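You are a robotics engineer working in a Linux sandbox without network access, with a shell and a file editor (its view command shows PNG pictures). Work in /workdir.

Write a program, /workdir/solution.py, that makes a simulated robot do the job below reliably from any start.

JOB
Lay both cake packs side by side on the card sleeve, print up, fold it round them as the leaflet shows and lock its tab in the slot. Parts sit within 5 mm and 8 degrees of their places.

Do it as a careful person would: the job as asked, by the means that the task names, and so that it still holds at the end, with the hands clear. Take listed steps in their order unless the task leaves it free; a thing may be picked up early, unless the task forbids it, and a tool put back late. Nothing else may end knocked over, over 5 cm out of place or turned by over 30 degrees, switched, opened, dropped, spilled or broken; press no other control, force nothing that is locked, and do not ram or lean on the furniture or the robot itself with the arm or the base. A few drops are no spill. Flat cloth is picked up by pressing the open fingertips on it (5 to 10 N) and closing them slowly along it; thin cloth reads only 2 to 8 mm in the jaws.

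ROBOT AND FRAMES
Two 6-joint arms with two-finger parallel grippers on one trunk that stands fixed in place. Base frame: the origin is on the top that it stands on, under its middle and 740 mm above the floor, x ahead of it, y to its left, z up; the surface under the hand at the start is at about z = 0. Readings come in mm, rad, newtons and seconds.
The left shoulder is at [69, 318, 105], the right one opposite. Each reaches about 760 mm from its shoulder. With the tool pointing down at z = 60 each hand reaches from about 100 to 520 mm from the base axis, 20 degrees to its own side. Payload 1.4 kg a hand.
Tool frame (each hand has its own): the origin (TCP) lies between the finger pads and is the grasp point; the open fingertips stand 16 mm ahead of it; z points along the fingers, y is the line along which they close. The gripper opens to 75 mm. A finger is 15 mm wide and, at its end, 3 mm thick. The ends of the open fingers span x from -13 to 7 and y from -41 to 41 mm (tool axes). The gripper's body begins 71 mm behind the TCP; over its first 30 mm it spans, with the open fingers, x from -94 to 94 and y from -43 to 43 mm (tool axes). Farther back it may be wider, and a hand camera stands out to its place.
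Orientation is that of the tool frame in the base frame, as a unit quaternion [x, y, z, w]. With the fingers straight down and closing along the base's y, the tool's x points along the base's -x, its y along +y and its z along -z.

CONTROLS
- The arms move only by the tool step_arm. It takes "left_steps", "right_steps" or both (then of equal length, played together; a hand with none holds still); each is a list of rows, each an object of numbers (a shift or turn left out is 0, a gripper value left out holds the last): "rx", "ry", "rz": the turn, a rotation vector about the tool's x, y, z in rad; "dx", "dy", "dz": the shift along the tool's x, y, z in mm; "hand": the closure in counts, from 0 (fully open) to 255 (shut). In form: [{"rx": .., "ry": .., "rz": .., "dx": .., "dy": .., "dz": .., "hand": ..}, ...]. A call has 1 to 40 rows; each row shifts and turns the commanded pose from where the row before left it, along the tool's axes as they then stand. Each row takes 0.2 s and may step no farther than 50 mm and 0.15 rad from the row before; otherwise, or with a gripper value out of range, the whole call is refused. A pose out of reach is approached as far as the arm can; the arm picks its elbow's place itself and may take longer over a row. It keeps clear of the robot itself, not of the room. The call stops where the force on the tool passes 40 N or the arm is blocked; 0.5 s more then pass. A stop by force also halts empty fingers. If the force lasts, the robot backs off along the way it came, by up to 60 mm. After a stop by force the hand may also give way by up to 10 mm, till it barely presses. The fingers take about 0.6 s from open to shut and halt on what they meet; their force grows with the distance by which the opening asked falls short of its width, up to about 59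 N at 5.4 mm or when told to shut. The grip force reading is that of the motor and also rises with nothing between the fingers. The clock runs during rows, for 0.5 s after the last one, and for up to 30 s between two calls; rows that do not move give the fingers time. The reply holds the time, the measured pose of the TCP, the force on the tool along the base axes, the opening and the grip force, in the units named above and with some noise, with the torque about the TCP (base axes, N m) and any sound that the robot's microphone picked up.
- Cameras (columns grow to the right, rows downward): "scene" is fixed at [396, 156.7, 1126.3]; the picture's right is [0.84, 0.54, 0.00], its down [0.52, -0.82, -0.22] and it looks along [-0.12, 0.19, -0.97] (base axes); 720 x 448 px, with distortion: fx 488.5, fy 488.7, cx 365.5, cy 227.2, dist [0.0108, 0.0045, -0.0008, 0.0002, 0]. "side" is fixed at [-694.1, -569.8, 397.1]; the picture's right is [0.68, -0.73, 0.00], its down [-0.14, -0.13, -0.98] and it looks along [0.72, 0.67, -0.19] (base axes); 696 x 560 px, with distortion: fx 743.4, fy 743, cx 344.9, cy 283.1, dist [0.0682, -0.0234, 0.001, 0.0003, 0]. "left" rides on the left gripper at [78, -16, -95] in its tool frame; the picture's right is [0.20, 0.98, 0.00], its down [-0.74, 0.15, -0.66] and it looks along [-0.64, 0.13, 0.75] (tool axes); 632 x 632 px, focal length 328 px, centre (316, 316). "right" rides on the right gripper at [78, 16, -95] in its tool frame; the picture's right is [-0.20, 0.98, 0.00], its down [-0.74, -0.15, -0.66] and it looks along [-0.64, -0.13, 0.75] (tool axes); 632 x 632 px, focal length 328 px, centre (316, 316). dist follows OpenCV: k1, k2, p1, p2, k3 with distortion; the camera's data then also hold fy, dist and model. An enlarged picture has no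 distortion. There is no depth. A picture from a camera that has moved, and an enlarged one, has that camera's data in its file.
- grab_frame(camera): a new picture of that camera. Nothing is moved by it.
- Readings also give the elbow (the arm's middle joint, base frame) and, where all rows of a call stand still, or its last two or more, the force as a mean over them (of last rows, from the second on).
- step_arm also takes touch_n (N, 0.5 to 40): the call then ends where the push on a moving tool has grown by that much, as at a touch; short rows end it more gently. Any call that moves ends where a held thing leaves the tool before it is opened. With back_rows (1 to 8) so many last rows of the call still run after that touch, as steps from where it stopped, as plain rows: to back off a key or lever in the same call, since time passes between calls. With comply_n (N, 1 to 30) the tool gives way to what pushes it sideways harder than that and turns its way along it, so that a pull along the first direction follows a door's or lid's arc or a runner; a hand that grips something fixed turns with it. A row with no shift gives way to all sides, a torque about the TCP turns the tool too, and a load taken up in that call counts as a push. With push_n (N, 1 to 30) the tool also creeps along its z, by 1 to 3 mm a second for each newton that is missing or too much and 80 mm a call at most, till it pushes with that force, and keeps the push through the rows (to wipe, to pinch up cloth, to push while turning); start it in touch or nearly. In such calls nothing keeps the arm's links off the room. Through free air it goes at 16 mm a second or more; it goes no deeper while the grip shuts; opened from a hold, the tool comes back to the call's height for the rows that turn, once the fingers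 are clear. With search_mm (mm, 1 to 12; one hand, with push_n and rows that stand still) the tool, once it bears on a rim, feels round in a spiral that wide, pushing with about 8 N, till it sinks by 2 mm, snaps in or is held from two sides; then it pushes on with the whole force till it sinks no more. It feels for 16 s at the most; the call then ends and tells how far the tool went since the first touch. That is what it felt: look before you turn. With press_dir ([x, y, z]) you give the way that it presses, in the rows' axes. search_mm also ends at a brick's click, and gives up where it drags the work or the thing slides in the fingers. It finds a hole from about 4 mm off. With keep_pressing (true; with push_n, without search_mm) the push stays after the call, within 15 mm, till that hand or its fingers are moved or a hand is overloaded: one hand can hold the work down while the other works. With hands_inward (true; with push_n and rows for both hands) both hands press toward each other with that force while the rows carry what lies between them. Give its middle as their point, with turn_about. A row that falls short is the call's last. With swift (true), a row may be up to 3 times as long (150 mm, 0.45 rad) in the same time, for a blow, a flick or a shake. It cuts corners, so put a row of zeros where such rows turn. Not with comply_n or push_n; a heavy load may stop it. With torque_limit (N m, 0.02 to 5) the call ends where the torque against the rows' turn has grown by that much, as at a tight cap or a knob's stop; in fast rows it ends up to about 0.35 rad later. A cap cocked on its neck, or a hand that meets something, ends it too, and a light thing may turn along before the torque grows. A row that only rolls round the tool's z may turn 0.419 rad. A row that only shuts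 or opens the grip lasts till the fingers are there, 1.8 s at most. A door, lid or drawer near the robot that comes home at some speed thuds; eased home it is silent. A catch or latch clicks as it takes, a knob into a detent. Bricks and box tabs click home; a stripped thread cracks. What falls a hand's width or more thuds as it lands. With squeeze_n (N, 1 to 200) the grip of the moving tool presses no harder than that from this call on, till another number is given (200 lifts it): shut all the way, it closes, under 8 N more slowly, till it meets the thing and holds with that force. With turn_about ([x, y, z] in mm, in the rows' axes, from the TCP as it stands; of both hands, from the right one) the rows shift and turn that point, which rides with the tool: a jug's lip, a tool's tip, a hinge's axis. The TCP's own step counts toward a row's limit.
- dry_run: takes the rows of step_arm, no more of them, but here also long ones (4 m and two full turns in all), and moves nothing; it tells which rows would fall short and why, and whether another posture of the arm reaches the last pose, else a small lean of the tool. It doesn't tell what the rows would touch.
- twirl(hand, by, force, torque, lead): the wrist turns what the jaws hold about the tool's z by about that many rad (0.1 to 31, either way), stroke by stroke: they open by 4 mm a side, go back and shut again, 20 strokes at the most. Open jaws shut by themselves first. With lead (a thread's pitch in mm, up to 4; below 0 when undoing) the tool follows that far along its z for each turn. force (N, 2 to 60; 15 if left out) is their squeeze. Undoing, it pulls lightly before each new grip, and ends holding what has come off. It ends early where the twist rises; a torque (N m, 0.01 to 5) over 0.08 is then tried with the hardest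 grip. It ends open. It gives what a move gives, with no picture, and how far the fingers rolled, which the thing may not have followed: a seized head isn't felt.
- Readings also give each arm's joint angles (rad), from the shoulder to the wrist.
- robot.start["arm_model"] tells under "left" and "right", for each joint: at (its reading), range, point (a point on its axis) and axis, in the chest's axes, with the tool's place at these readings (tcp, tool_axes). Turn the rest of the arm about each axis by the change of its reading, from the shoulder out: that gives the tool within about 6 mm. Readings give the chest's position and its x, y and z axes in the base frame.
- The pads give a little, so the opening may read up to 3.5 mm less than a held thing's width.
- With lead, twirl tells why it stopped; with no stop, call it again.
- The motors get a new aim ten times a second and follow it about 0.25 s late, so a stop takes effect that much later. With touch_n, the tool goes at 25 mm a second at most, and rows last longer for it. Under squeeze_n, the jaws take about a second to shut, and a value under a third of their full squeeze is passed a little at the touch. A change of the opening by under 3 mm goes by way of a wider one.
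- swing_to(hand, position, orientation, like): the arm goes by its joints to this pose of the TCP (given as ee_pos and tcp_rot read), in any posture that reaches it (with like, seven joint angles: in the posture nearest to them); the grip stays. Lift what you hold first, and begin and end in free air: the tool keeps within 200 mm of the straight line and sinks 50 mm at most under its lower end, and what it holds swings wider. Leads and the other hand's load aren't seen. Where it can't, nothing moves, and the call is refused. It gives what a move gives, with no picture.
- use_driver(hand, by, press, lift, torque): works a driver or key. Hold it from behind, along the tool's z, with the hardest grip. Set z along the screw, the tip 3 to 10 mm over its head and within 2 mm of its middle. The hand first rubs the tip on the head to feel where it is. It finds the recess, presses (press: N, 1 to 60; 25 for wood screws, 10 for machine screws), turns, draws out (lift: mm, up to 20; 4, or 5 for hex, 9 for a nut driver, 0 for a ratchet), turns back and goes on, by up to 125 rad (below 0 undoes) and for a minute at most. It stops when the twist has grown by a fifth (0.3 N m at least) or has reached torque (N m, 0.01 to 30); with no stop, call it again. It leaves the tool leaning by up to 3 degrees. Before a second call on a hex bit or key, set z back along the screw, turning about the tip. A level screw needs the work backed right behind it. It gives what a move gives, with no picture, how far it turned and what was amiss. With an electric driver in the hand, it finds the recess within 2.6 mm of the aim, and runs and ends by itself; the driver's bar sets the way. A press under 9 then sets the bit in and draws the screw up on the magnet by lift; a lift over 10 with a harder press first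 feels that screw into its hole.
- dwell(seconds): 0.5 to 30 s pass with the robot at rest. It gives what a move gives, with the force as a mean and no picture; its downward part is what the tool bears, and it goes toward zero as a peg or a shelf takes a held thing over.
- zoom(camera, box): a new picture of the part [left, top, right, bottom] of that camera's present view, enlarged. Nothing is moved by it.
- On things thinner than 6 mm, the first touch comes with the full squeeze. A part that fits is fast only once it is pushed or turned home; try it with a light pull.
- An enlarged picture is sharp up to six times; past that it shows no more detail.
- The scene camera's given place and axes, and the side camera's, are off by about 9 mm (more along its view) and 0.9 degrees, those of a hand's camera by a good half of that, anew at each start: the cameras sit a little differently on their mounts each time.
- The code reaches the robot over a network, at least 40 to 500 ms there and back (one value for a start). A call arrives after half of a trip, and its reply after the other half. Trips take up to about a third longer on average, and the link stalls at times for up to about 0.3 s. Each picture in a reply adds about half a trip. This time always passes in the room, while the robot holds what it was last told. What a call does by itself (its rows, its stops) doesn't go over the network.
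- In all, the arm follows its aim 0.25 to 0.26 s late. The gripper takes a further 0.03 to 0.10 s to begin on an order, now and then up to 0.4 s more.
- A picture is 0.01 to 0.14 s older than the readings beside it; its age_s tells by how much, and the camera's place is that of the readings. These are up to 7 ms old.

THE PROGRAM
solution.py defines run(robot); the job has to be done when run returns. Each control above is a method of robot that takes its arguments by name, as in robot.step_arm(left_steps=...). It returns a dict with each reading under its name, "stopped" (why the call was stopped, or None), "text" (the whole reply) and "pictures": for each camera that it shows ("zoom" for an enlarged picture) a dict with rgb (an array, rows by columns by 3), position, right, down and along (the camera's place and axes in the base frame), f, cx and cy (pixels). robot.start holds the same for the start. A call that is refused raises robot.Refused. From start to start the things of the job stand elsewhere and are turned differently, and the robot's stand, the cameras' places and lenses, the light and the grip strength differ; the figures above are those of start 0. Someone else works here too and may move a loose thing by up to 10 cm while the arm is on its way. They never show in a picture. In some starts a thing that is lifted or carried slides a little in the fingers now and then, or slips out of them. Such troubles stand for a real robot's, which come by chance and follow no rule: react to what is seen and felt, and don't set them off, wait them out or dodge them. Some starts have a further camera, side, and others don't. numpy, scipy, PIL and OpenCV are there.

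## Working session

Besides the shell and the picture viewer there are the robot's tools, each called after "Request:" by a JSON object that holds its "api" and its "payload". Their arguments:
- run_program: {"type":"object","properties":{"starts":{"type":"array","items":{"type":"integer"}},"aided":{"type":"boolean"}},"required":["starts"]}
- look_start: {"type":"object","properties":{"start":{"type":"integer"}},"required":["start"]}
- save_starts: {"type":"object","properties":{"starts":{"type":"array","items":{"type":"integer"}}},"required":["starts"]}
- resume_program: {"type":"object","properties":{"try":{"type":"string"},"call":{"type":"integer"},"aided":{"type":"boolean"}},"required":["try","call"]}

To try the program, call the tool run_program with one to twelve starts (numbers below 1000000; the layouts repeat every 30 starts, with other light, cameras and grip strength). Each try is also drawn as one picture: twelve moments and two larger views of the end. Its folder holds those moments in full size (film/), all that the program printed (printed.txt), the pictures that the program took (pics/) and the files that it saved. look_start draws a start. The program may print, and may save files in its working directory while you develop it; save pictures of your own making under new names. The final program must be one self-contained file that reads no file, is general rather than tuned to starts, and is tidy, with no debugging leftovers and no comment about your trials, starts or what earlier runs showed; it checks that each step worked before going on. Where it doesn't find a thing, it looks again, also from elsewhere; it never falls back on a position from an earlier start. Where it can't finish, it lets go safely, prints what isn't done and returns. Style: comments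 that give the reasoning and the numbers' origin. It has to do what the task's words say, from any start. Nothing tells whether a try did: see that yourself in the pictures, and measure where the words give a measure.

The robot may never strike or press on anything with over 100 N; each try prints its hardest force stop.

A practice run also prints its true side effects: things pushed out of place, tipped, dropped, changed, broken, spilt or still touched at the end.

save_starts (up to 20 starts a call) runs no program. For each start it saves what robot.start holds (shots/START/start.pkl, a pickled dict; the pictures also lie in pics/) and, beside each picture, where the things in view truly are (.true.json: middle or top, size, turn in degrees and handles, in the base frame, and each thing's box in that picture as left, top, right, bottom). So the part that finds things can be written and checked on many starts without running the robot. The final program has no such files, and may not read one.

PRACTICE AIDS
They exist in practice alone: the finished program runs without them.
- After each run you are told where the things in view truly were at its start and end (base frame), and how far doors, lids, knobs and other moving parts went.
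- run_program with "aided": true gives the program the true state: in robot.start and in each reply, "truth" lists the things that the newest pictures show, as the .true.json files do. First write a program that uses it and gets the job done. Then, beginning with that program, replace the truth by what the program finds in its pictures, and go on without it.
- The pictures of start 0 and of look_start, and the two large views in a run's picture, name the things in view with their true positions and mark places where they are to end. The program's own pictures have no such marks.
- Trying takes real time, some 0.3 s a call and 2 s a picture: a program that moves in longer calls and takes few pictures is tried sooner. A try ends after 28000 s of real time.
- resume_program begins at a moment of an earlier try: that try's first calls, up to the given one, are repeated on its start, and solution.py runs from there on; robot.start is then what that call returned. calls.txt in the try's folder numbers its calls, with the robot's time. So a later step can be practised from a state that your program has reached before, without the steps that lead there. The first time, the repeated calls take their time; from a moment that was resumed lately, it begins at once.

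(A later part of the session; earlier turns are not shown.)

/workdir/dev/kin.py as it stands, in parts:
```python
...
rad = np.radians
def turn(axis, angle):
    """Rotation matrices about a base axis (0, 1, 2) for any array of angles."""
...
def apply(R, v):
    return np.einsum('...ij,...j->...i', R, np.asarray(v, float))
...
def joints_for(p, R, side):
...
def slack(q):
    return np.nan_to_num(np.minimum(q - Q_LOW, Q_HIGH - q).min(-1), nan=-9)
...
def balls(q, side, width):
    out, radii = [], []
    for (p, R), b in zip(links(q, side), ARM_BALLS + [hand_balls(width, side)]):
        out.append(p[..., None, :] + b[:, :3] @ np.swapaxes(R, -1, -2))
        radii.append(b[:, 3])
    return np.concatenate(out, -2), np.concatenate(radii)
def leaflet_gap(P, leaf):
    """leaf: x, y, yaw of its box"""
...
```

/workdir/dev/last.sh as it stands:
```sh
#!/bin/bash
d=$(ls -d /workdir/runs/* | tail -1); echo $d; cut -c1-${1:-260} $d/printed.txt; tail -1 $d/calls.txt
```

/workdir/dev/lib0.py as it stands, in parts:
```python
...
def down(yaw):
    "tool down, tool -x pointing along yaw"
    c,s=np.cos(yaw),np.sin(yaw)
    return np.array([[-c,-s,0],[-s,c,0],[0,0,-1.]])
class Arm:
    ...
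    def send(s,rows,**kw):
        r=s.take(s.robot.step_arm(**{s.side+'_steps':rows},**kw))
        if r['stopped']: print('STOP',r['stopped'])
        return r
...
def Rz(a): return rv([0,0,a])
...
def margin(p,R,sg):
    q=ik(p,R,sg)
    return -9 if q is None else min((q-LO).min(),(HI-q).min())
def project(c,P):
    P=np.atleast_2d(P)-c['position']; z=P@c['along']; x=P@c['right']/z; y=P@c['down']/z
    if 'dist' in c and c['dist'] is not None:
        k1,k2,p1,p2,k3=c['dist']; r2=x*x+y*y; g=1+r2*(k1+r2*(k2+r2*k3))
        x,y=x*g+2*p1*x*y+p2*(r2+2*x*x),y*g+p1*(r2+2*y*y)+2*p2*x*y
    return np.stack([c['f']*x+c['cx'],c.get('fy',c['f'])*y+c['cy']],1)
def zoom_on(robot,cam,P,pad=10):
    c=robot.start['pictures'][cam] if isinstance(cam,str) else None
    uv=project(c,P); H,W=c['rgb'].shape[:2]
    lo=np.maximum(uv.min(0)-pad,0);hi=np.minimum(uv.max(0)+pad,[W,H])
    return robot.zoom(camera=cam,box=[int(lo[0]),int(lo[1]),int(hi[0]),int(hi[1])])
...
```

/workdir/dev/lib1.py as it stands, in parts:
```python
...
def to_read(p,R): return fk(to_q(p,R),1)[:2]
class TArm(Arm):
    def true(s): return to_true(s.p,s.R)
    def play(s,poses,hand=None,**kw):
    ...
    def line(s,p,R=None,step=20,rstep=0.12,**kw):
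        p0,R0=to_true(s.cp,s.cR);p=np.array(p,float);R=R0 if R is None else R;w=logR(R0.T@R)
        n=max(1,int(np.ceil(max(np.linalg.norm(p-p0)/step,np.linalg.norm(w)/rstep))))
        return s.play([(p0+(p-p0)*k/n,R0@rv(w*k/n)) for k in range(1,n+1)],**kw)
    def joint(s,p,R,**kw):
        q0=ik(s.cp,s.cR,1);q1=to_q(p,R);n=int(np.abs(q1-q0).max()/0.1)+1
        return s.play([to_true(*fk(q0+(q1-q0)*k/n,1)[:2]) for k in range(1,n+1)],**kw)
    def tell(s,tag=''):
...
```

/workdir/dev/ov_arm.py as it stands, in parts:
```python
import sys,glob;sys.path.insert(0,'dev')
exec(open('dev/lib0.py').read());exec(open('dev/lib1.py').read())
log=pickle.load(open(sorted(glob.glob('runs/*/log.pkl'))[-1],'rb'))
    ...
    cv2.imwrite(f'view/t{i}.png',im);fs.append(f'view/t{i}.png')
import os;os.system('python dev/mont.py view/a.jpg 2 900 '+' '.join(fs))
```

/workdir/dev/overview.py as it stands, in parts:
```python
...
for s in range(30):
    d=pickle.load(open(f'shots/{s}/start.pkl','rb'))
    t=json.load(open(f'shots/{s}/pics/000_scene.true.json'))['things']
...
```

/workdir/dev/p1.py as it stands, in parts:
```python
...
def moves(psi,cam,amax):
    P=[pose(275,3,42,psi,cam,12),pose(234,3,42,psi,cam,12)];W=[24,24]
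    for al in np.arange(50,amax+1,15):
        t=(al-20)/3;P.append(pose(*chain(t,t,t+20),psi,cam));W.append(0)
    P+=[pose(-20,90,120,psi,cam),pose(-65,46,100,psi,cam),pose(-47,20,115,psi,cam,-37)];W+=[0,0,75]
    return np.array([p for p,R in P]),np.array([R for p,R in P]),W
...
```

```bash
cd /workdir; cat dev/overview.py; cat > dev/ortho.py <<'EOF'
import sys,json,glob,pickle;sys.path.insert(0,'dev')
exec(open('dev/lib0.py').read())
ims=[]
for s in map(int,sys.argv[1:]):
    st=pickle.load(open(f'shots/{s}/start.pkl','rb'));c=st['pictures']['scene']
    xs=np.arange(-500,900,3.);ys=np.arange(900,-700,-3.)
    if s%30 in(5,19): ys=np.arange(700,-900,-3.);xs=np.arange(-800,600,3.)
    X,Y=np.meshgrid(xs,ys);uv=project(c,np.stack([X,Y,0*X],-1).reshape(-1,3)).reshape(*X.shape,2).astype('f')
    im=cv2.remap(c['rgb'][...,::-1].copy(),uv[...,0],uv[...,1],cv2.INTER_LINEAR)
    px=lambda p:(int((p[0]-xs[0])/3),int((ys[0]-p[1])/3))
    for b in((60,300),(60,-300)):
        cv2.circle(im,px(b),100,(0,0,255),1);cv2.circle(im,px(b),153,(0,0,255),1);cv2.circle(im,px(b),3,(0,0,255),-1)
    T=json.load(open(glob.glob(f'shots/{s}/pics/*scene*.true.json')[0]))['things']
    for t in T:
        if 'size' in t:
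            R=Rz(np.radians(t['yaw']));a,b=np.array(t['size'][:2])/2
            pts=[(-a,-b),(252 if 'sleeve' in t['name'] else a,-b),(252 if 'sleeve' in t['name'] else a,b),(-a,b)]
            cv2.polylines(im,[np.array([px(R@[x,y,0]+t['centre']) for x,y in pts])],True,(255,0,255),1)
    cv2.putText(im,str(s),(5,25),0,0.9,(0,255,255),2);ims.append(im)
while len(ims)%4: ims.append(0*ims[0])
cv2.imwrite('view/a.jpg',np.vstack([np.hstack(ims[i:i+4]) for i in range(0,len(ims),4)]))
EOF
python dev/ortho.py 0 1 2 3 4 5 6 7 8 9 10 11; cp view/a.jpg view/or0.jpg; python dev/ortho.py $(seq 12 23); cp view/a.jpg view/or1.jpg; python dev/ortho.py $(seq 24 29); cp view/a.jpg view/or2.jpg
```

```text
import pickle, json, numpy as np, cv2
ims=[]
for s in range(30):
    d=pickle.load(open(f'shots/{s}/start.pkl','rb'))
    t=json.load(open(f'shots/{s}/pics/000_scene.true.json'))['things']
    print(s, list(d['pictures'].keys()), d['pictures']['scene']['rgb'].shape, d['pictures']['scene']['position'], 'L',d['left_ee_pos'],'R',d['right_ee_pos'], 'base', d['arm_model']['left']['point'][0], d['arm_model']['right']['point'][0], d['chest position'])
    for x in t:
        if 'size' in x: print('    ',x['name'],x['centre'],x['size'],x['yaw'],x['tilt'])
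        else: print('    ',x['name'],x['centre'],x.get('pivot'),x.get('now'), x.get('handles'))
    im=cv2.resize(d['pictures']['scene']['rgb'],(640,400))[:,:,::-1].copy()
    cv2.putText(im,str(s),(10,30),0,1,(0,0,255),2)
    ims.append(im)
for k in range(3):
    a=ims[k*12:(k+1)*12]
    while len(a)<12: a.append(np.zeros_like(ims[0]))
    cv2.imwrite(f'view/ov{k}.jpg',np.vstack([np.hstack(a[i*3:i*3+3]) for i in range(4)]))
```

View /workdir/view/or0.jpg

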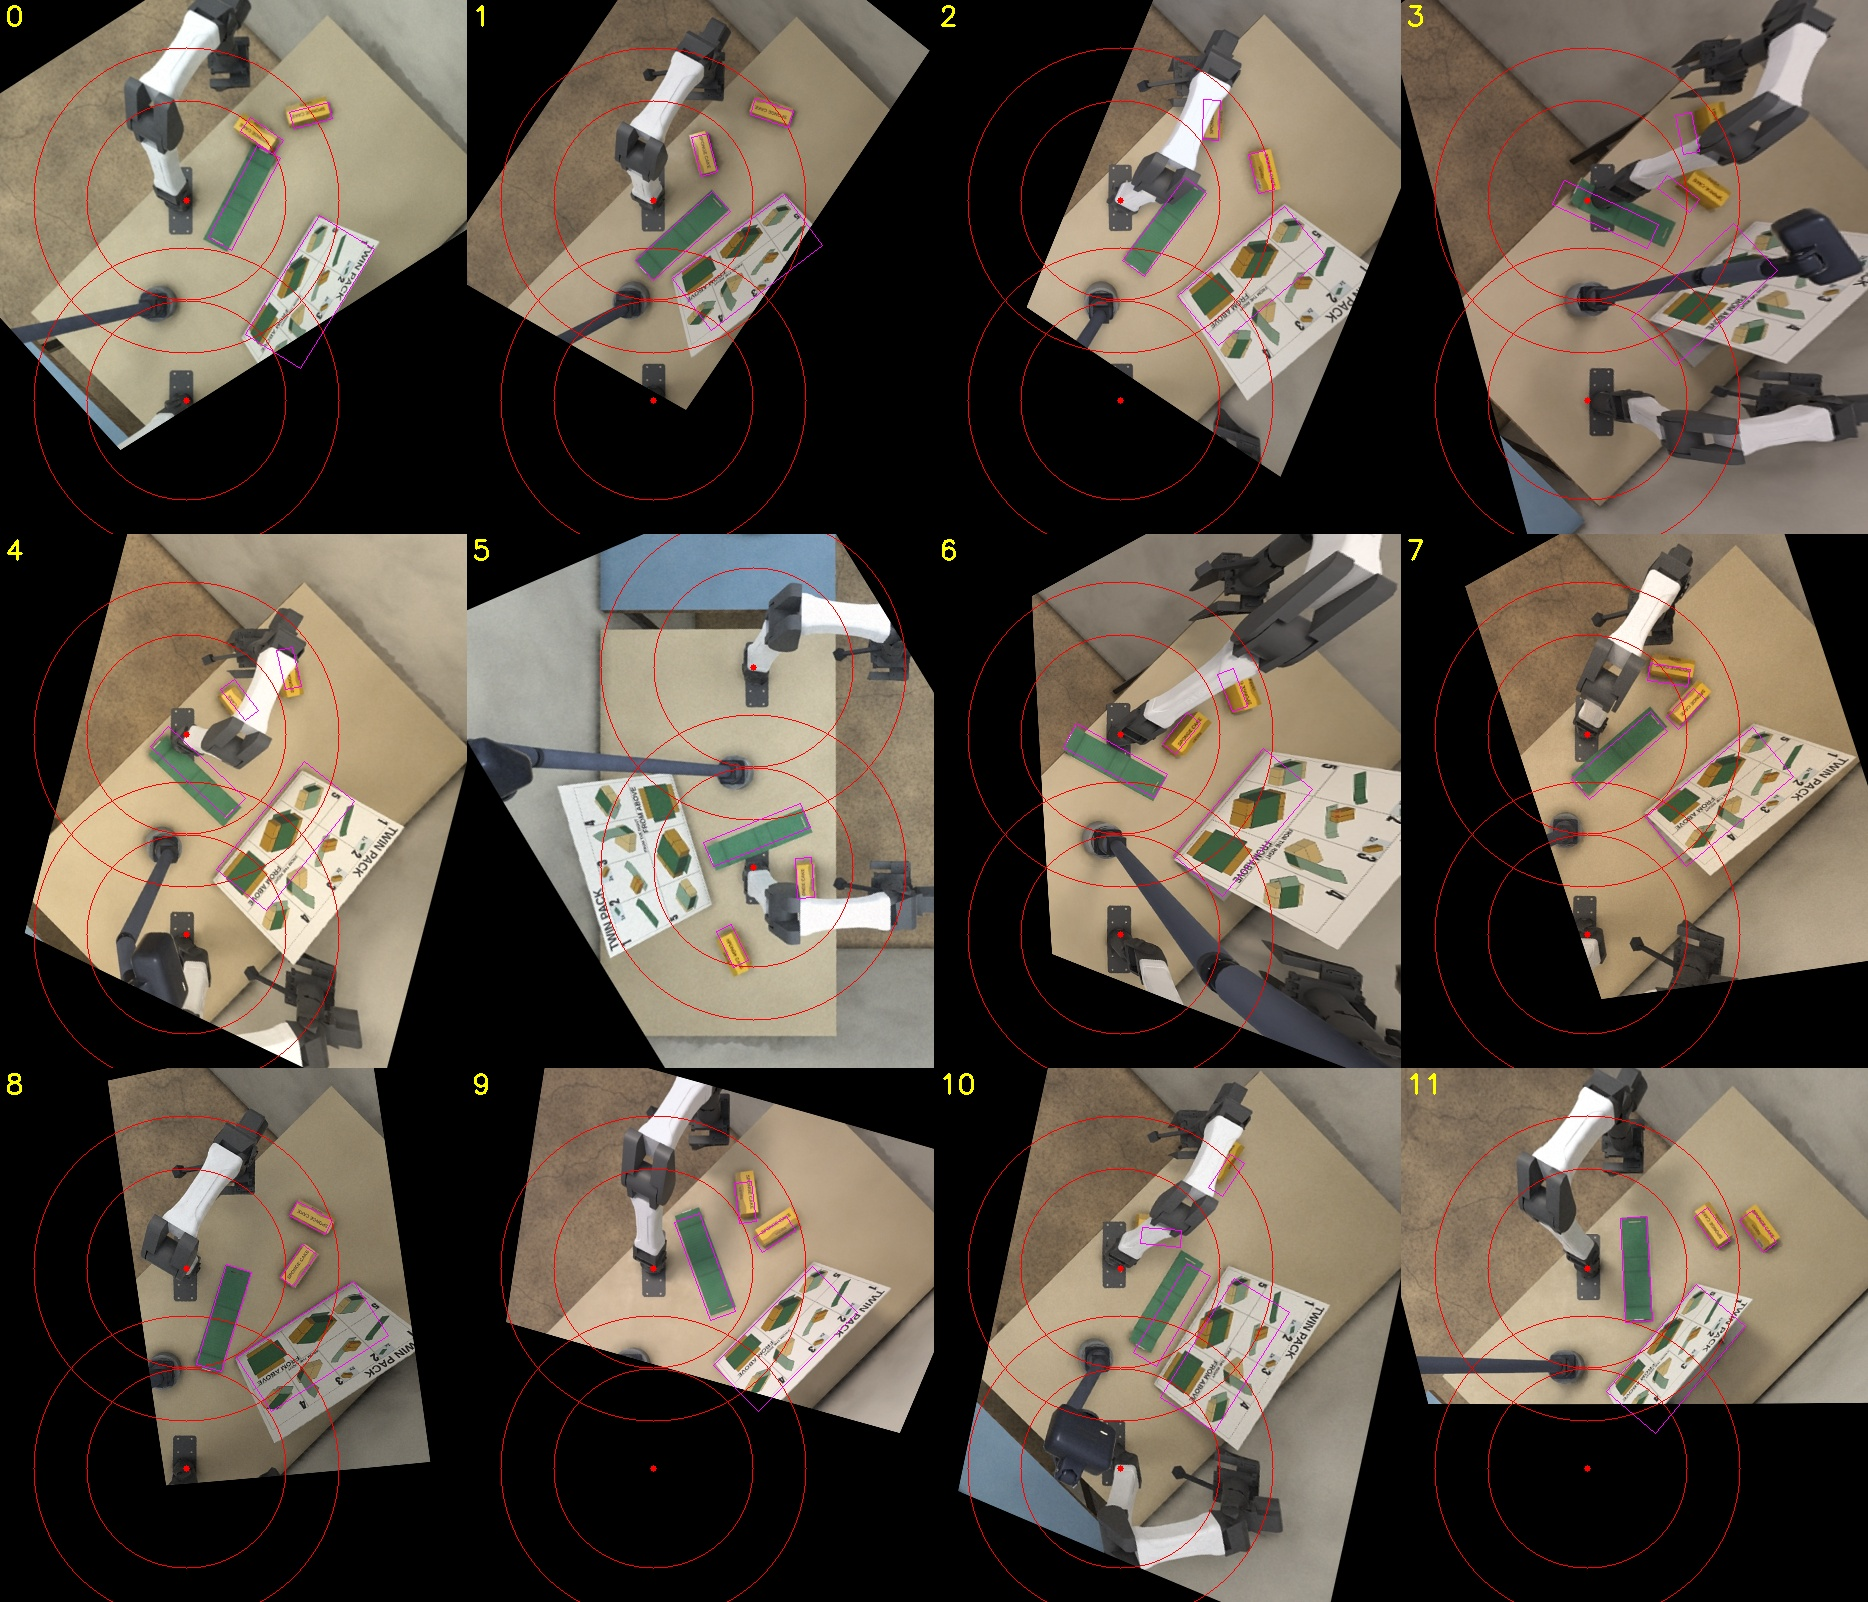

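View /workdir/view/or1.jpg

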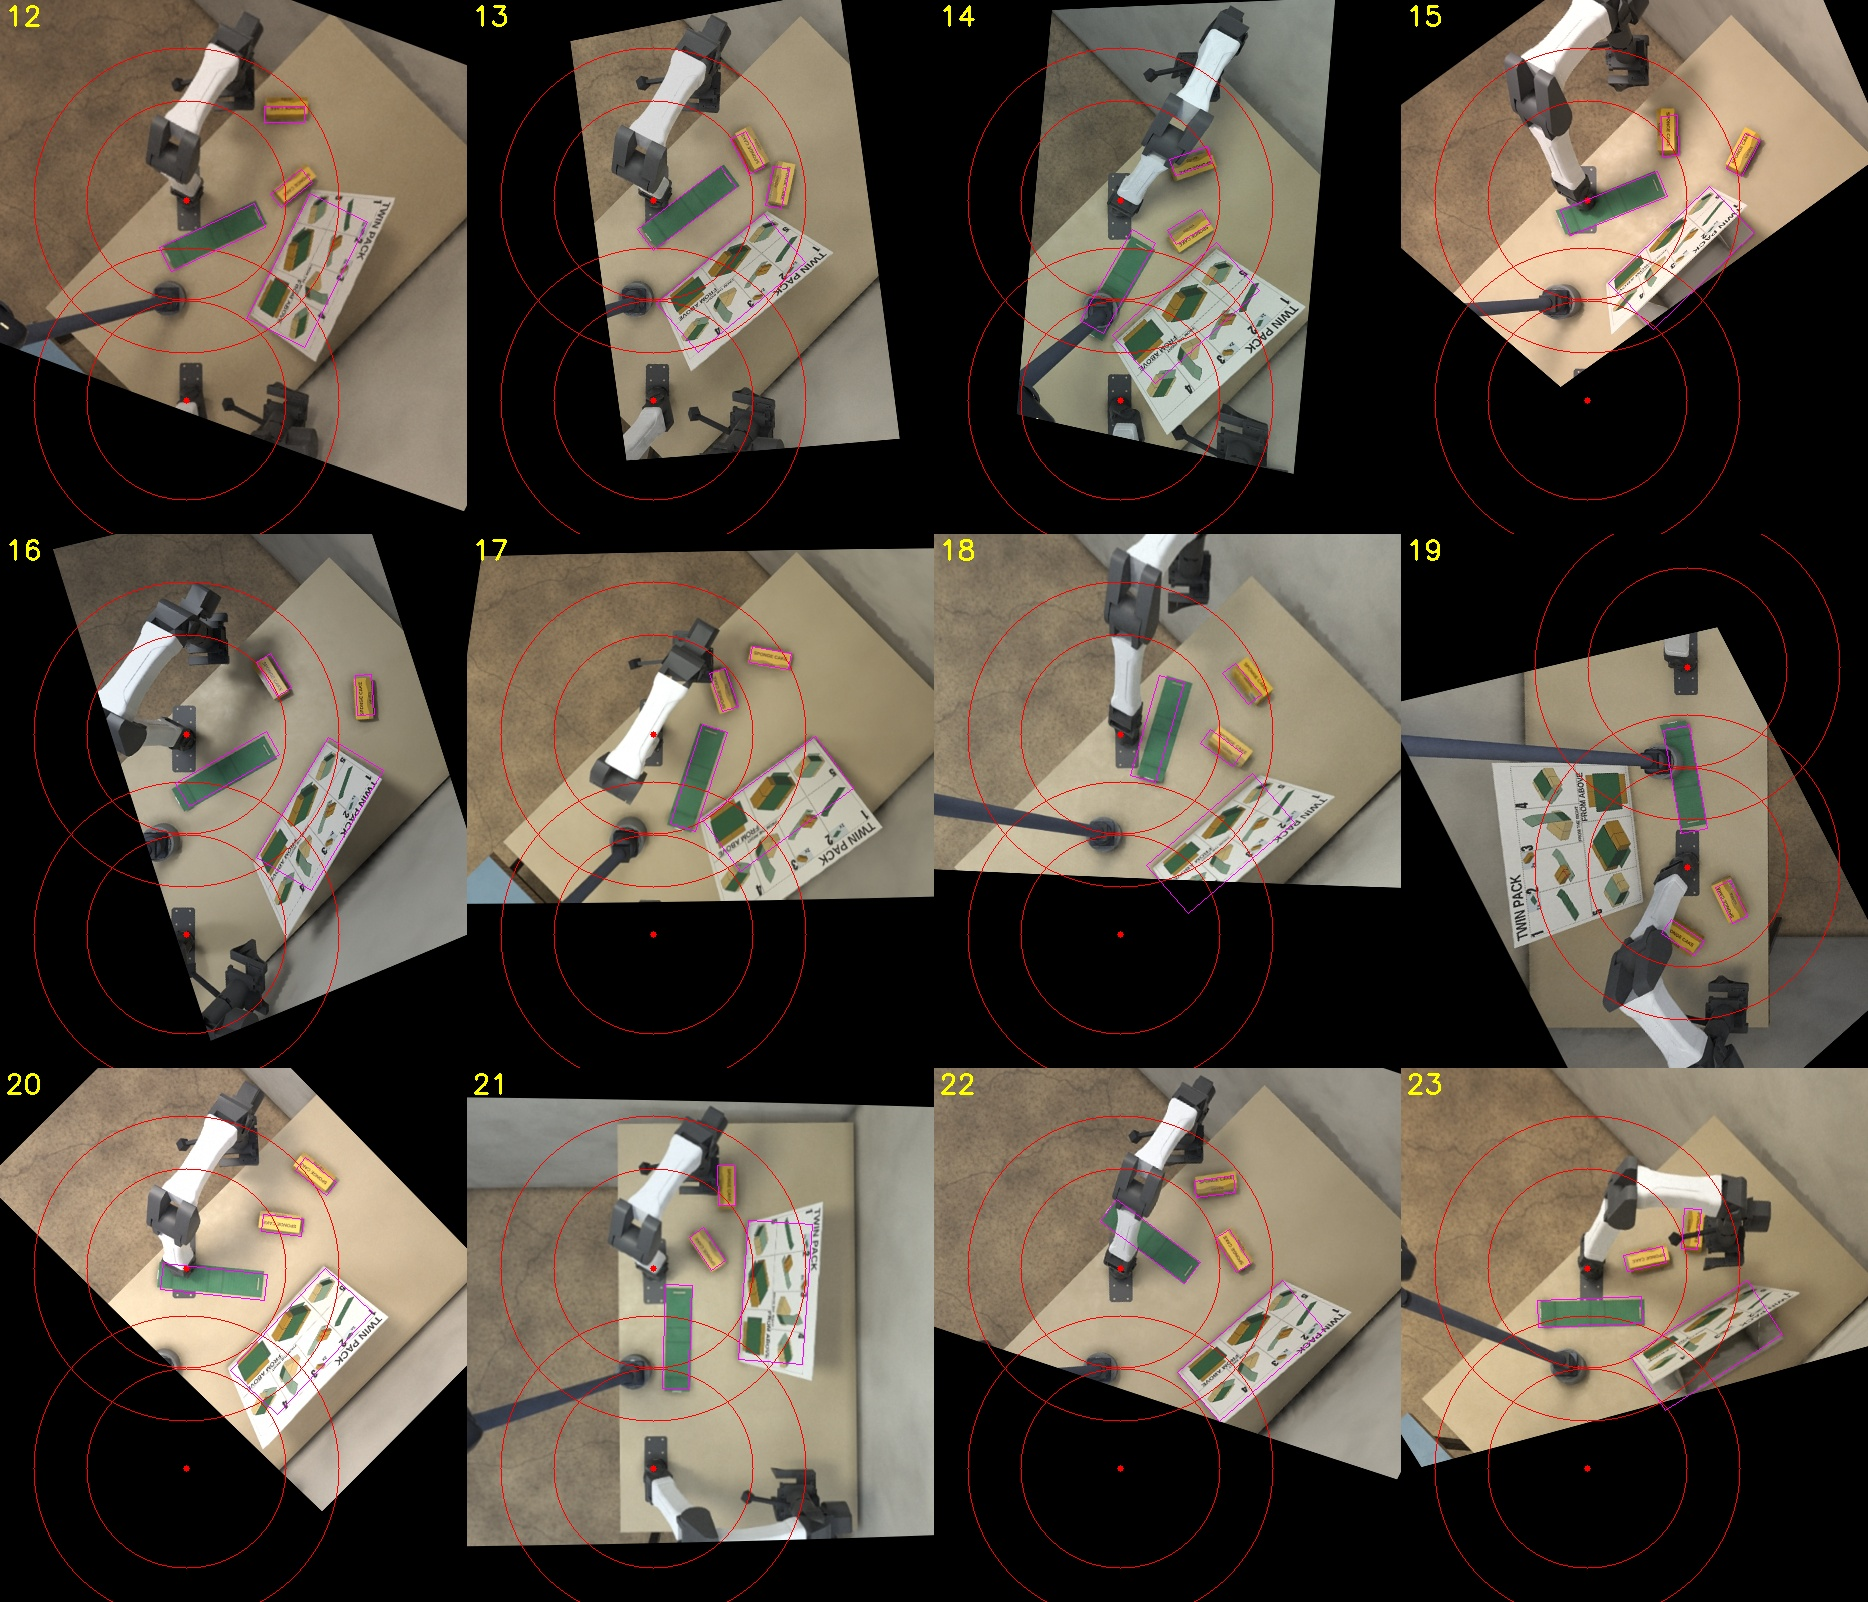

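```bash
cd /workdir; cat > dev/p2.py <<'EOF'
import sys,json,glob;sys.path.insert(0,'dev')
from p1 import *
def search(leaf,n,e,amax,psi,cam):
    p,R,W=moves(psi,cam,amax)
    rr,az,yy=np.meshgrid(np.arange(160,520,20),np.arange(-100,90,5),cam*np.arange(70,145,5),indexing='ij')
    rr,az,yy=rr.ravel(),az.ravel(),yy.ravel()
    S=np.stack([60+rr*np.cos(rad(az)),300+rr*np.sin(rad(az)),0*rr],-1);Rs=turn(2,rad(yy+az))
    foot=S[:,None]+apply(Rs[:,None],[[-60,-60,0],[-60,60,0],[60,60,0],[60,-60,0],[150,40,0],[150,-40,0],[255,40,0],[255,-40,0]])
    edge=(e-(foot[:,:4]-[60,300,0])@n).min(1);lg=leaflet_gap(foot,leaf).min(1)
    ok=(edge>15)&(lg>25);S,Rs,rr,az,yy,edge=[x[ok] for x in(S,Rs,rr,az,yy,edge)]
    q=joints_for(S[:,None]+apply(Rs[:,None],p),Rs[:,None]@R,1);m=slack(q).min(-1);ok=m>0.1
    S,Rs,rr,az,yy,edge,q,m=[x[ok] for x in(S,Rs,rr,az,yy,edge,q,m)]
    if not ok.any(): return
    B,r=balls(q,1,50);g=np.minimum(leaflet_gap(B,leaf),np.hypot(B[...,0],B[...,1])-30)-r;g=g.min((1,2))
    sc=np.minimum(np.minimum(g/60,m/0.3),edge/60)
    i=sc.argmax();print(amax,psi,cam,'n',(g>25).sum(),'r',rr[i],'az',az[i],'rel',yy[i],'S',S[i],'yaw',az[i]+yy[i],'gap',g[i].round(),'m',m[i].round(2),'edge',edge[i].round())
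if __name__=='__main__':
  for amax in (140,170):
    for psi in (30,45,55):
        for cam in (1,-1): search([391,76,rad(-137)],np.array([-.707,.707,0]),45,amax,psi,cam)
EOF
python dev/p2.py; python -c "
import sys;sys.path.insert(0,'dev')
from kin import *
print(leaflet_gap(np.array([[326,146,0],[300,170,0],[391,76,200.]]),[391,76,rad(-137)]))"
```

```text
140 30 1 n 377 r 460 az 30 rel 105 S [458.37 530.     0.  ] yaw 135 gap 115.0 m 0.47 edge 104.0
140 30 -1 n 0 r 240 az -80 rel -115 S [101.68  63.65   0.  ] yaw -195 gap 9.0 m 0.12 edge 160.0
140 45 1 n 857 r 500 az 30 rel 100 S [493.01 550.     0.  ] yaw 130 gap 112.0 m 0.53 edge 109.0
140 45 -1 n 15 r 180 az -60 rel -110 S [150.   144.12   0.  ] yaw -170 gap 64.0 m 0.16 edge 135.0
140 55 1 n 1019 r 500 az 30 rel 100 S [493.01 550.     0.  ] yaw 130 gap 104.0 m 0.54 edge 109.0
140 55 -1 n 47 r 180 az -60 rel -105 S [150.   144.12   0.  ] yaw -165 gap 67.0 m 0.21 edge 137.0
170 30 1 n 34 r 340 az 20 rel 100 S [379.5  416.29   0.  ] yaw 120 gap 27.0 m 0.13 edge 115.0
170 30 -1 n 0 r 440 az -85 rel -100 S [  98.35 -138.33    0.  ] yaw -185 gap -38.0 m 0.12 edge 297.0
170 45 1 n 360 r 460 az 25 rel 90 S [476.9 494.4   0. ] yaw 115 gap 97.0 m 0.47 edge 125.0
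170 45 -1 n 0 r 240 az -95 rel -90 S [39.08 60.91  0.  ] yaw -185 gap 12.0 m 0.13 edge 115.0
170 55 1 n 528 r 500 az 30 rel 95 S [493.01 550.     0.  ] yaw 125 gap 114.0 m 0.5 edge 105.0
170 55 -1 n 3 r 240 az -85 rel -95 S [80.92 60.91  0.  ] yaw -180 gap 27.0 m 0.16 edge 144.0
[-0.42353461 31.01490696  5.264     ]
```

```bash
cd /workdir; cat > dev/e10.py <<'EOF'
def run(robot):
    a=TArm(robot,'left');a.send([{'hand':0},{},{},{}],squeeze_n=200);a.tell();a.S0=a.S
    S,Rs=a.S;y0=np.arctan2(Rs[1,0],Rs[0,0])
    def at(S,y,z): return S+Rz(y)@[4,0,z+16],down(y-np.pi/2+np.pi)
    print([round(margin(*to_read(*at(S_,y_,40)),1),2) for S_,y_ in((S,y0),(np.array([417,430,0.]),np.radians(120)))])
    a.joint(*at(S,y0,60));a.line(*at(S,y0,44),step=8);a.tell('above')
    a.line(*at(S,y0,34),step=4);a.tell('press')
    for h in (10,20,30,40):
        a.send([{'hand':h},{}]);a.tell(h)
    T=np.array([417,430,0.]);y1=np.radians(120-360)
    for k in range(1,7):
        a.play([at(S+(T-S)*u,y0+(y1-y0)*u,34) for u in np.linspace(k-1,k,6)[1:]/6]);a.tell(k)
    a.line(*at(T,y1,70));a.tell('up')
    robot.grab_frame(camera='scene')
EOF
cat dev/lib0.py dev/lib1.py dev/e10.py > solution.py; python - <<'EOF'
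exec(open('/workdir/solution.py').read())
for off in (np.pi/2,-np.pi/2):
  print([round(margin(*to_read(S+[0,0,56],down(y+off)),1),2) for S,y in((np.array([305,367,0.]),np.radians(-122)),(np.array([417,430,0.]),np.radians(120)))])
EOF
```

```text
[np.float64(0.58), np.float64(-0.87)]
[np.float64(-0.11), np.float64(0.44)]
```

```bash
cd /workdir; cat > dev/e10.py <<'EOF'
def run(robot):
    a=TArm(robot,'left');a.send([{'hand':0},{},{},{}],squeeze_n=200);a.tell();a.S0=a.S
    S,Rs=a.S;y0=np.arctan2(Rs[1,0],Rs[0,0])
    def at(S,y,z,off): return S+Rz(y)@[4,0,z+16],down(y+off)
    o=np.pi/2
    a.joint(*at(S,y0,60,o));a.line(*at(S,y0,44,o),step=8);a.tell('above')
    a.line(*at(S,y0,34,o),step=4);a.tell('press')
    for h in (10,20,30):
        a.send([{'hand':h},{}]);a.tell(h)
    T=np.array([417,430,0.]);y1=np.radians(120-360)
    for k in range(1,7):
        if k==3:
            u=2/6;a.line(*at(S+(T-S)*u,y0+(y1-y0)*u,70,o));a.send([{'hand':0}]);a.tell('up');o=-o
            a.joint(*at(S+(T-S)*u,y0+(y1-y0)*u,70,o));a.line(*at(S+(T-S)*u,y0+(y1-y0)*u,34,o),step=6);a.tell('press')
        a.play([at(S+(T-S)*u,y0+(y1-y0)*u,34,o) for u in np.linspace(k-1,k,6)[1:]/6]);a.tell(k)
    a.line(*at(T,y1,70,o));a.tell('up')
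    robot.grab_frame(camera='scene')
EOF
cat dev/lib0.py dev/lib1.py dev/e10.py > solution.py
```

```text
(no output)
```

Request:
{"api": "resume_program", "payload": {"try": "013_start29", "call": 71, "aided": true}}

```text
start 29: the program ran to its end; ended at 143 s after 19 calls; force stops 0; side effects: none; picture: runs/017_start29/film.png
truly, at the start (base frame, mm): card sleeve middle [228.0, 286.0, 1.0], turned -135.0 degrees; cake pack middle [390.0, 533.0, 20.0], turned 119.0 degrees; cake pack middle [517.0, 381.0, 20.0], turned 135.0 degrees; twin pack leaflet middle [391.0, 76.0, 133.0], turned -137.0 degrees; card sleeve side wall middle [170.0, 228.0, 1.0], turned to -0.0 degrees (shut 90.0, open 0.0)
truly, at the end (base frame, mm): card sleeve middle [388.0, 415.0, 1.0], turned 174.0 degrees; cake pack middle [359.0, 426.0, 22.0], turned -100.0 degrees; cake pack middle [410.0, 411.0, 22.0], turned 82.0 degrees; card sleeve side wall middle [306.0, 424.0, 1.0], turned to 0.1 degrees (shut 90.0, open 0.0); card sleeve top panel middle [231.0, 432.0, 1.0], turned to -0.1 degrees (shut 90.0, open 0.0); card sleeve tab wall middle [158.0, 440.0, 8.0], turned to 20.0 degrees (shut 90.0, open 0.0); twin pack leaflet middle [391.0, 76.0, 133.0], turned -137.0 degrees
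truly, parts that move: card sleeve side wall turns from 90 (shut) to 0 (open) degrees: -0 at the start, -0 to 0.1 on the way, 0.1 at the end; card sleeve top panel turns from 90 (shut) to 0 (open) degrees: -0.1 at the start, -0.1 to -0.1 on the way, -0.1 at the end; card sleeve tab wall turns from 90 (shut) to 0 (open) degrees: 20 at the start, 20 to 20 on the way, 20 at the end
3.   2.4] sleeve [305.0, 367.0, 1.0] -122.0 t0 tip [ 7.2  0.8 46.5] F [ 0.7 -0.2 -0.3] top=-0.1 tab=20.0 sid=0.1 P[31, -4, 22]90/0 P[-24, 0, 22]90/0 []
press t 114.7 w 74.9 lag [-0.7 -3.2  6.8] sleeve [305.0, 367.0, 1.0] -122.0 t0 tip [ 7.1  1.1 41. ] F [0.4 0.  5.2] top=-0.1 tab=20.0 sid=0.1 P[31, -4, 22]90/0 P[-24, 0, 22]90/0 []
10 t 116.0 w 72.0 lag [-0.5 -3.3  6.9] sleeve [305.0, 367.0, 1.0] -122.0 t0 tip [ 7.   1.1 41.1] F [-0.9  0.3  6.4] top=-0.1 tab=20.0 sid=0.1 P[30, -5, 22]90/0 P[-23, 1, 22]90/0 []
20 t 117.2 w 69.1 lag [-0.6 -3.2  7. ] sleeve [305.0, 367.0, 1.0] -122.0 t0 tip [ 6.9  1.  41.1] F [-1.5  1.1  6.2] top=-0.1 tab=20.0 sid=0.1 P[29, -4, 22]90/0 P[-21, 1, 22]90/0 []
30 t 118.5 w 66.2 lag [-1.  -2.9  6.8] sleeve [305.0, 368.0, 1.0] -122.0 t0 tip [ 7.8  1.1 41. ] F [0.5 1.1 6.1] top=-0.1 tab=20.0 sid=0.1 P[30, -4, 22]90/0 P[-21, 1, 22]90/0 []
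1 t 120.5 w 65.9 lag [-7.1 -3.   6.4] sleeve [321.0, 373.0, 1.0] -129.0 t0 tip [ 5.6 -5.5 40.8] F [ 3.1 -2.   4.2] top=-0.1 tab=20.0 sid=0.1 P[29, -6, 22]89/0 P[-21, 1, 22]89/0 []
2 t 122.4 w 65.9 lag [-4.9 -2.5  7. ] sleeve [341.0, 380.0, 1.0] -142.0 t0 tip [ 3.2 -8.3 41.3] F [0.6 0.6 5.2] top=-0.1 tab=20.0 sid=0.1 P[29, -5, 22]90/0 P[-21, 1, 22]90/0 []
up t 124.9 w 74.9 lag [-1.3 -3.3 -1.3] sleeve [341.0, 380.0, 1.0] -142.0 t0 tip [ 0.9 -5.4 68.9] F [-0.3 -0.3 -0.1] top=-0.1 tab=20.0 sid=0.1 P[29, -5, 22]90/0 P[-20, 2, 22]90/0 []
press t 133.7 w 74.9 lag [-0.2 -3.7  6.4] sleeve [341.0, 380.0, 1.0] -142.0 t0 tip [ 0.2 -4.2 40.6] F [ 1.2 -2.4  4.9] top=-0.1 tab=20.0 sid=0.1 P[29, -5, 22]90/0 P[-21, 1, 22]90/0 []
3 t 135.6 w 74.9 lag [-3.9 -7.   5.7] sleeve [355.0, 387.0, 1.0] -152.0 t0 tip [-0.4 -4.8 40.1] F [ 1.5 -1.2  3.6] top=-0.1 tab=20.0 sid=0.1 P[28, -6, 22]90/0 P[-21, 1, 22]90/0 []
4 t 137.4 w 74.9 lag [-6.5 -6.5  6. ] sleeve [363.0, 392.0, 1.0] -160.0 t0 tip [-10.1  -8.8  40.5] F [1.7 0.3 2.8] top=-0.1 tab=20.0 sid=0.1 P[29, -6, 22]88/0 P[-23, 2, 22]89/0 []
5 t 139.3 w 74.9 lag [-6.6 -5.6  5.9] sleeve [374.0, 401.0, 1.0] -171.0 t0 tip [-16.9 -12.8  40.4] F [1.6 0.7 3. ] top=-0.1 tab=20.0 sid=0.1 P[29, -9, 22]86/0 P[-23, 2, 22]89/0 []
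6 t 141.2 w 74.9 lag [-7.2 -5.2  6. ] sleeve [388.0, 415.0, 1.0] 174.0 t0 tip [-18.3 -15.   40.5] F [ 1.4 -0.3  3.2] top=-0.1 tab=20.0 sid=0.1 P[30, -8, 23]86/1 P[-22, 2, 22]88/0 []
up t 142.5 w 74.9 lag [-1.4 -3.5 -1.2] sleeve [388.0, 415.0, 1.0] 174.0 t0 tip [-23.8 -17.6  68.9] F [ 2.4  1.1 -1.7] top=-0.1 tab=20.0 sid=0.1 P[30, -8, 22]86/0 P[-22, 2, 22]88/0 []
```

```bash
/workdir/dev/last.sh
```

```text
/workdir/runs/017_start29
 t 110.2 w 74.9 lag [-0.1  0.   0. ] sleeve [305.0, 367.0, 1.0] -122.0 t0 tip [ 0.2 -2.6 96.3] F [-1.1  0.8 -0.5] top=-0.1 tab=20.0 sid=0.1 P[31, -4, 22]90/0 P[-24, 0, 22]90/0 []
above t 113.2 w 74.9 lag [-1.  -3.   2.4] sleeve [305.0, 367.0, 1.0] -122.0 t0 tip [ 7.2  0.8 46.5] F [ 0.7 -0.2 -0.3] top=-0.1 tab=20.0 sid=0.1 P[31, -4, 22]90/0 P[-24, 0, 22]90/0 []
press t 114.7 w 74.9 lag [-0.7 -3.2  6.8] sleeve [305.0, 367.0, 1.0] -122.0 t0 tip [ 7.1  1.1 41. ] F [0.4 0.  5.2] top=-0.1 tab=20.0 sid=0.1 P[31, -4, 22]90/0 P[-24, 0, 22]90/0 []
10 t 116.0 w 72.0 lag [-0.5 -3.3  6.9] sleeve [305.0, 367.0, 1.0] -122.0 t0 tip [ 7.   1.1 41.1] F [-0.9  0.3  6.4] top=-0.1 tab=20.0 sid=0.1 P[30, -5, 22]90/0 P[-23, 1, 22]90/0 []
20 t 117.2 w 69.1 lag [-0.6 -3.2  7. ] sleeve [305.0, 367.0, 1.0] -122.0 t0 tip [ 6.9  1.  41.1] F [-1.5  1.1  6.2] top=-0.1 tab=20.0 sid=0.1 P[29, -4, 22]90/0 P[-21, 1, 22]90/0 []
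30 t 118.5 w 66.2 lag [-1.  -2.9  6.8] sleeve [305.0, 368.0, 1.0] -122.0 t0 tip [ 7.8  1.1 41. ] F [0.5 1.1 6.1] top=-0.1 tab=20.0 sid=0.1 P[30, -4, 22]90/0 P[-21, 1, 22]90/0 []
1 t 120.5 w 65.9 lag [-7.1 -3.   6.4] sleeve [321.0, 373.0, 1.0] -129.0 t0 tip [ 5.6 -5.5 40.8] F [ 3.1 -2.   4.2] top=-0.1 tab=20.0 sid=0.1 P[29, -6, 22]89/0 P[-21, 1, 22]89/0 []
2 t 122.4 w 65.9 lag [-4.9 -2.5  7. ] sleeve [341.0, 380.0, 1.0] -142.0 t0 tip [ 3.2 -8.3 41.3] F [0.6 0.6 5.2] top=-0.1 tab=20.0 sid=0.1 P[29, -5, 22]90/0 P[-21, 1, 22]90/0 []
up t 124.9 w 74.9 lag [-1.3 -3.3 -1.3] sleeve [341.0, 380.0, 1.0] -142.0 t0 tip [ 0.9 -5.4 68.9] F [-0.3 -0.3 -0.1] top=-0.1 tab=20.0 sid=0.1 P[29, -5, 22]90/0 P[-20, 2, 22]90/0 []
press t 133.7 w 74.9 lag [-0.2 -3.7  6.4] sleeve [341.0, 380.0, 1.0] -142.0 t0 tip [ 0.2 -4.2 40.6] F [ 1.2 -2.4  4.9] top=-0.1 tab=20.0 sid=0.1 P[29, -5, 22]90/0 P[-21, 1, 22]90/0 []
3 t 135.6 w 74.9 lag [-3.9 -7.   5.7] sleeve [355.0, 387.0, 1.0] -152.0 t0 tip [-0.4 -4.8 40.1] F [ 1.5 -1.2  3.6] top=-0.1 tab=20.0 sid=0.1 P[28, -6, 22]90/0 P[-21, 1, 22]90/0 []
4 t 137.4 w 74.9 lag [-6.5 -6.5  6. ] sleeve [363.0, 392.0, 1.0] -160.0 t0 tip [-10.1  -8.8  40.5] F [1.7 0.3 2.8] top=-0.1 tab=20.0 sid=0.1 P[29, -6, 22]88/0 P[-23, 2, 22]89/0 []
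5 t 139.3 w 74.9 lag [-6.6 -5.6  5.9] sleeve [374.0, 401.0, 1.0] -171.0 t0 tip [-16.9 -12.8  40.4] F [1.6 0.7 3. ] top=-0.1 tab=20.0 sid=0.1 P[29, -9, 22]86/0 P[-23, 2, 22]89/0 []
6 t 141.2 w 74.9 lag [-7.2 -5.2  6. ] sleeve [388.0, 415.0, 1.0] 174.0 t0 tip [-18.3 -15.   40.5] F [ 1.4 -0.3  3.2] top=-0.1 tab=20.0 sid=0.1 P[30, -8, 23]86/1 P[-22, 2, 22]88/0 []
up t 142.5 w 74.9 lag [-1.4 -3.5 -1.2] sleeve [388.0, 415.0, 1.0] 174.0 t0 tip [-23.8 -17.6  68.9] F [ 2.4  1.1 -1.7] top=-0.1 tab=20.0 sid=0.1 P[30, -8, 22]86/0 P[-22, 2, 22]88/0 []
90 142.8 s grab_frame
```

```bash
cd /workdir; cat > dev/e11.py <<'EOF'
def run(robot):
    a=TArm(robot,'left');a.send([{'hand':0},{},{},{}],squeeze_n=200);a.tell();a.S0=a.S
    S,Rs=a.S;y0=np.arctan2(Rs[1,0],Rs[0,0])
    def at(S,y,x,z,off): return S+Rz(y)@[x,0,z+16],down(y+off)
    o=np.pi/2
    a.joint(*at(S,y0,4,60,o));a.line(*at(S,y0,4,44,o),step=8);a.line(*at(S,y0,4,35,o),step=4);a.tell('press')
    a.send([{'hand':22},{}]);a.tell('gap');a.line(*at(S,y0,4,70,o));a.send([{'hand':25}]);a.tell('up')
    o=np.pi;x=150
    a.joint(*at(S,y0,x,70,o));a.line(*at(S,y0,x,10,o),step=10);a.line(*at(S,y0,x,-8,o),step=4);a.tell('press')
    for k in range(1,4):
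        a.line(*at(S,y0,x-45*k,-8,o),step=10);a.tell(k)
    a.line(*at(S,y0,x-135,30,o));a.tell('up')
    S,Rs=a.S;y0=np.arctan2(Rs[1,0],Rs[0,0]);x=180;y1=np.radians(128-360)
    a.line(*at(S,y0,x,30,o));a.line(*at(S,y0,x,-8,o),step=5);a.tell('press')
    for k in range(1,7):
        a.play([at(S,y0+(y1-y0)*u,x,-8,o) for u in np.linspace(k-1,k,7)[1:]/6]);a.tell(k)
    a.line(*at(S,y1,x,70,o));a.tell('up')
    robot.grab_frame(camera='scene')
EOF
cat dev/lib0.py dev/lib1.py dev/e11.py > solution.py
```

```text
(no output)
```

Request:
{"api": "resume_program", "payload": {"try": "013_start29", "call": 71, "aided": true}}

```text
start 29: the program ran to its end; ended at 149 s after 24 calls; force stops 0; side effects: none; picture: runs/018_start29/film.png
truly, at the start (base frame, mm): card sleeve middle [228.0, 286.0, 1.0], turned -135.0 degrees; cake pack middle [390.0, 533.0, 20.0], turned 119.0 degrees; cake pack middle [517.0, 381.0, 20.0], turned 135.0 degrees; twin pack leaflet middle [391.0, 76.0, 133.0], turned -137.0 degrees; card sleeve side wall middle [170.0, 228.0, 1.0], turned to -0.0 degrees (shut 90.0, open 0.0)
truly, at the end (base frame, mm): card sleeve middle [357.0, 446.0, 1.0], turned -139.0 degrees; cake pack middle [331.0, 429.0, 22.0], turned -49.0 degrees; cake pack middle [373.0, 459.0, 22.0], turned 132.0 degrees; card sleeve tab wall middle [183.0, 293.0, 8.0], turned to 20.0 degrees (shut 90.0, open 0.0); card sleeve top panel middle [238.0, 341.0, 1.0], turned to 0.0 degrees (shut 90.0, open 0.0); card sleeve side wall middle [295.0, 391.0, 1.0], turned to 0.0 degrees (shut 90.0, open 0.0); twin pack leaflet middle [391.0, 76.0, 133.0], turned -137.0 degrees
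truly, parts that move: card sleeve side wall turns from 90 (shut) to 0 (open) degrees: -0 at the start, -0 to 0.1 on the way, 0 at the end; card sleeve top panel turns from 90 (shut) to 0 (open) degrees: -0.1 at the start, -0.1 to 0 on the way, 0 at the end; card sleeve tab wall turns from 90 (shut) to 0 (open) degrees: 20 at the start, 20 to 20 on the way, 20 at the end
 -0.9  0.5] top=-0.1 tab=20.0 sid=0.1 P[30, -5, 22]90/0 P[-22, 1, 22]91/0 []
press t 127.8 w 67.7 lag [-0.7 -4.7  9.6] sleeve [305.0, 367.0, 1.0] -122.0 t0 tip [154.    1.6   1.8] F [-1.9  0.6  9.7] top=0.0 tab=20.0 sid=0.0 P[30, -5, 22]90/0 P[-22, 1, 22]91/0 []
1 t 129.7 w 67.7 lag [-16.7 -19.8   7.3] sleeve [313.0, 382.0, 1.0] -123.0 t0 tip [148.1   0.5   1.5] F [2.6 0.4 5.6] top=0.0 tab=20.0 sid=-0.0 P[29, -5, 22]90/0 P[-22, 0, 22]91/0 []
2 t 131.7 w 67.7 lag [-18.5 -20.7   6.4] sleeve [333.0, 412.0, 1.0] -124.0 t0 tip [141.2   1.1   1. ] F [4.  0.4 6.1] top=0.0 tab=20.0 sid=-0.0 P[30, -4, 22]90/0 P[-21, 1, 22]90/0 []
3 t 133.5 w 67.7 lag [-18.  -21.4   5.9] sleeve [355.0, 442.0, 1.0] -125.0 t0 tip [133.6   0.9   0.3] F [ 3.1 -0.   5.2] top=0.0 tab=20.0 sid=-0.0 P[30, -5, 22]90/0 P[-21, 1, 22]90/0 []
up t 134.8 w 67.7 lag [-1.6 -6.4 -0.7] sleeve [356.0, 443.0, 1.0] -125.0 t0 tip [112.7   4.9  29.6] F [ 0.7 -0.6 -1.1] top=-0.0 tab=20.0 sid=0.0 P[30, -5, 22]90/0 P[-21, 1, 22]90/0 []
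press t 139.1 w 67.7 lag [-0.1 -4.4  8.9] sleeve [356.0, 443.0, 1.0] -125.0 t0 tip [183.5   2.2   1.2] F [-1.4 -1.   7.9] top=-0.1 tab=20.0 sid=0.0 P[30, -5, 22]90/0 P[-21, 1, 22]90/0 []
1 t 141.4 w 67.0 lag [ 10.3 -15.5  11.3] sleeve [357.0, 446.0, 1.0] -135.0 t0 tip [184.7  -4.3   4.2] F [1.1 3.  9.8] top=-0.0 tab=20.0 sid=0.0 P[30, -5, 22]90/0 P[-21, 1, 22]90/0 []
2 t 142.6 w 67.0 lag [ 34.1 -61.    9.7] sleeve [357.0, 446.0, 1.0] -138.0 t0 tip [185.   -4.1   4.2] F [ 0.7  4.7 12.3] top=-0.0 tab=20.0 sid=0.0 P[31, -5, 22]90/0 P[-21, 1, 22]90/0 []
3 t 143.8 w 67.0 lag [  48.2 -118.     7. ] sleeve [357.0, 446.0, 1.0] -138.0 t0 tip [185.   -4.1   4.2] F [ 0.2  3.8 13.6] top=-0.0 tab=20.0 sid=0.0 P[31, -5, 22]90/0 P[-21, 1, 22]90/0 []
4 t 144.8 w 67.0 lag [  42.9 -173.8    4.5] sleeve [357.0, 446.0, 1.0] -138.0 t0 tip [185.   -4.1   4.1] F [ 0.5  4.7 12.7] top=-0.0 tab=20.0 sid=0.0 P[31, -5, 22]90/0 P[-21, 1, 22]90/0 []
5 t 145.9 w 67.0 lag [  19.2 -224.     2.8] sleeve [357.0, 446.0, 1.0] -138.0 t0 tip [185.   -4.1   4.1] F [ 1.2  3.1 13.8] top=-0.0 tab=20.0 sid=0.0 P[31, -5, 22]90/0 P[-21, 1, 22]90/0 []
6 t 147.0 w 67.0 lag [ -20.4 -263.1    1.4] sleeve [357.0, 446.0, 1.0] -138.0 t0 tip [184.7  -4.7   3.9] F [ 1.   4.5 12.2] top=-0.0 tab=20.0 sid=0.0 P[31, -5, 22]90/0 P[-21, 1, 22]90/0 []
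up t 148.7 w 67.7 lag [ -45.2 -259.2  -13.3] sleeve [357.0, 446.0, 1.0] -139.0 t0 tip [201.7 -21.8  66.2] F [-0.2 -0.2 -0.9] top=0.0 tab=20.0 sid=0.0 P[31, -4, 22]90/0 P[-21, 1, 22]91/0 []
```

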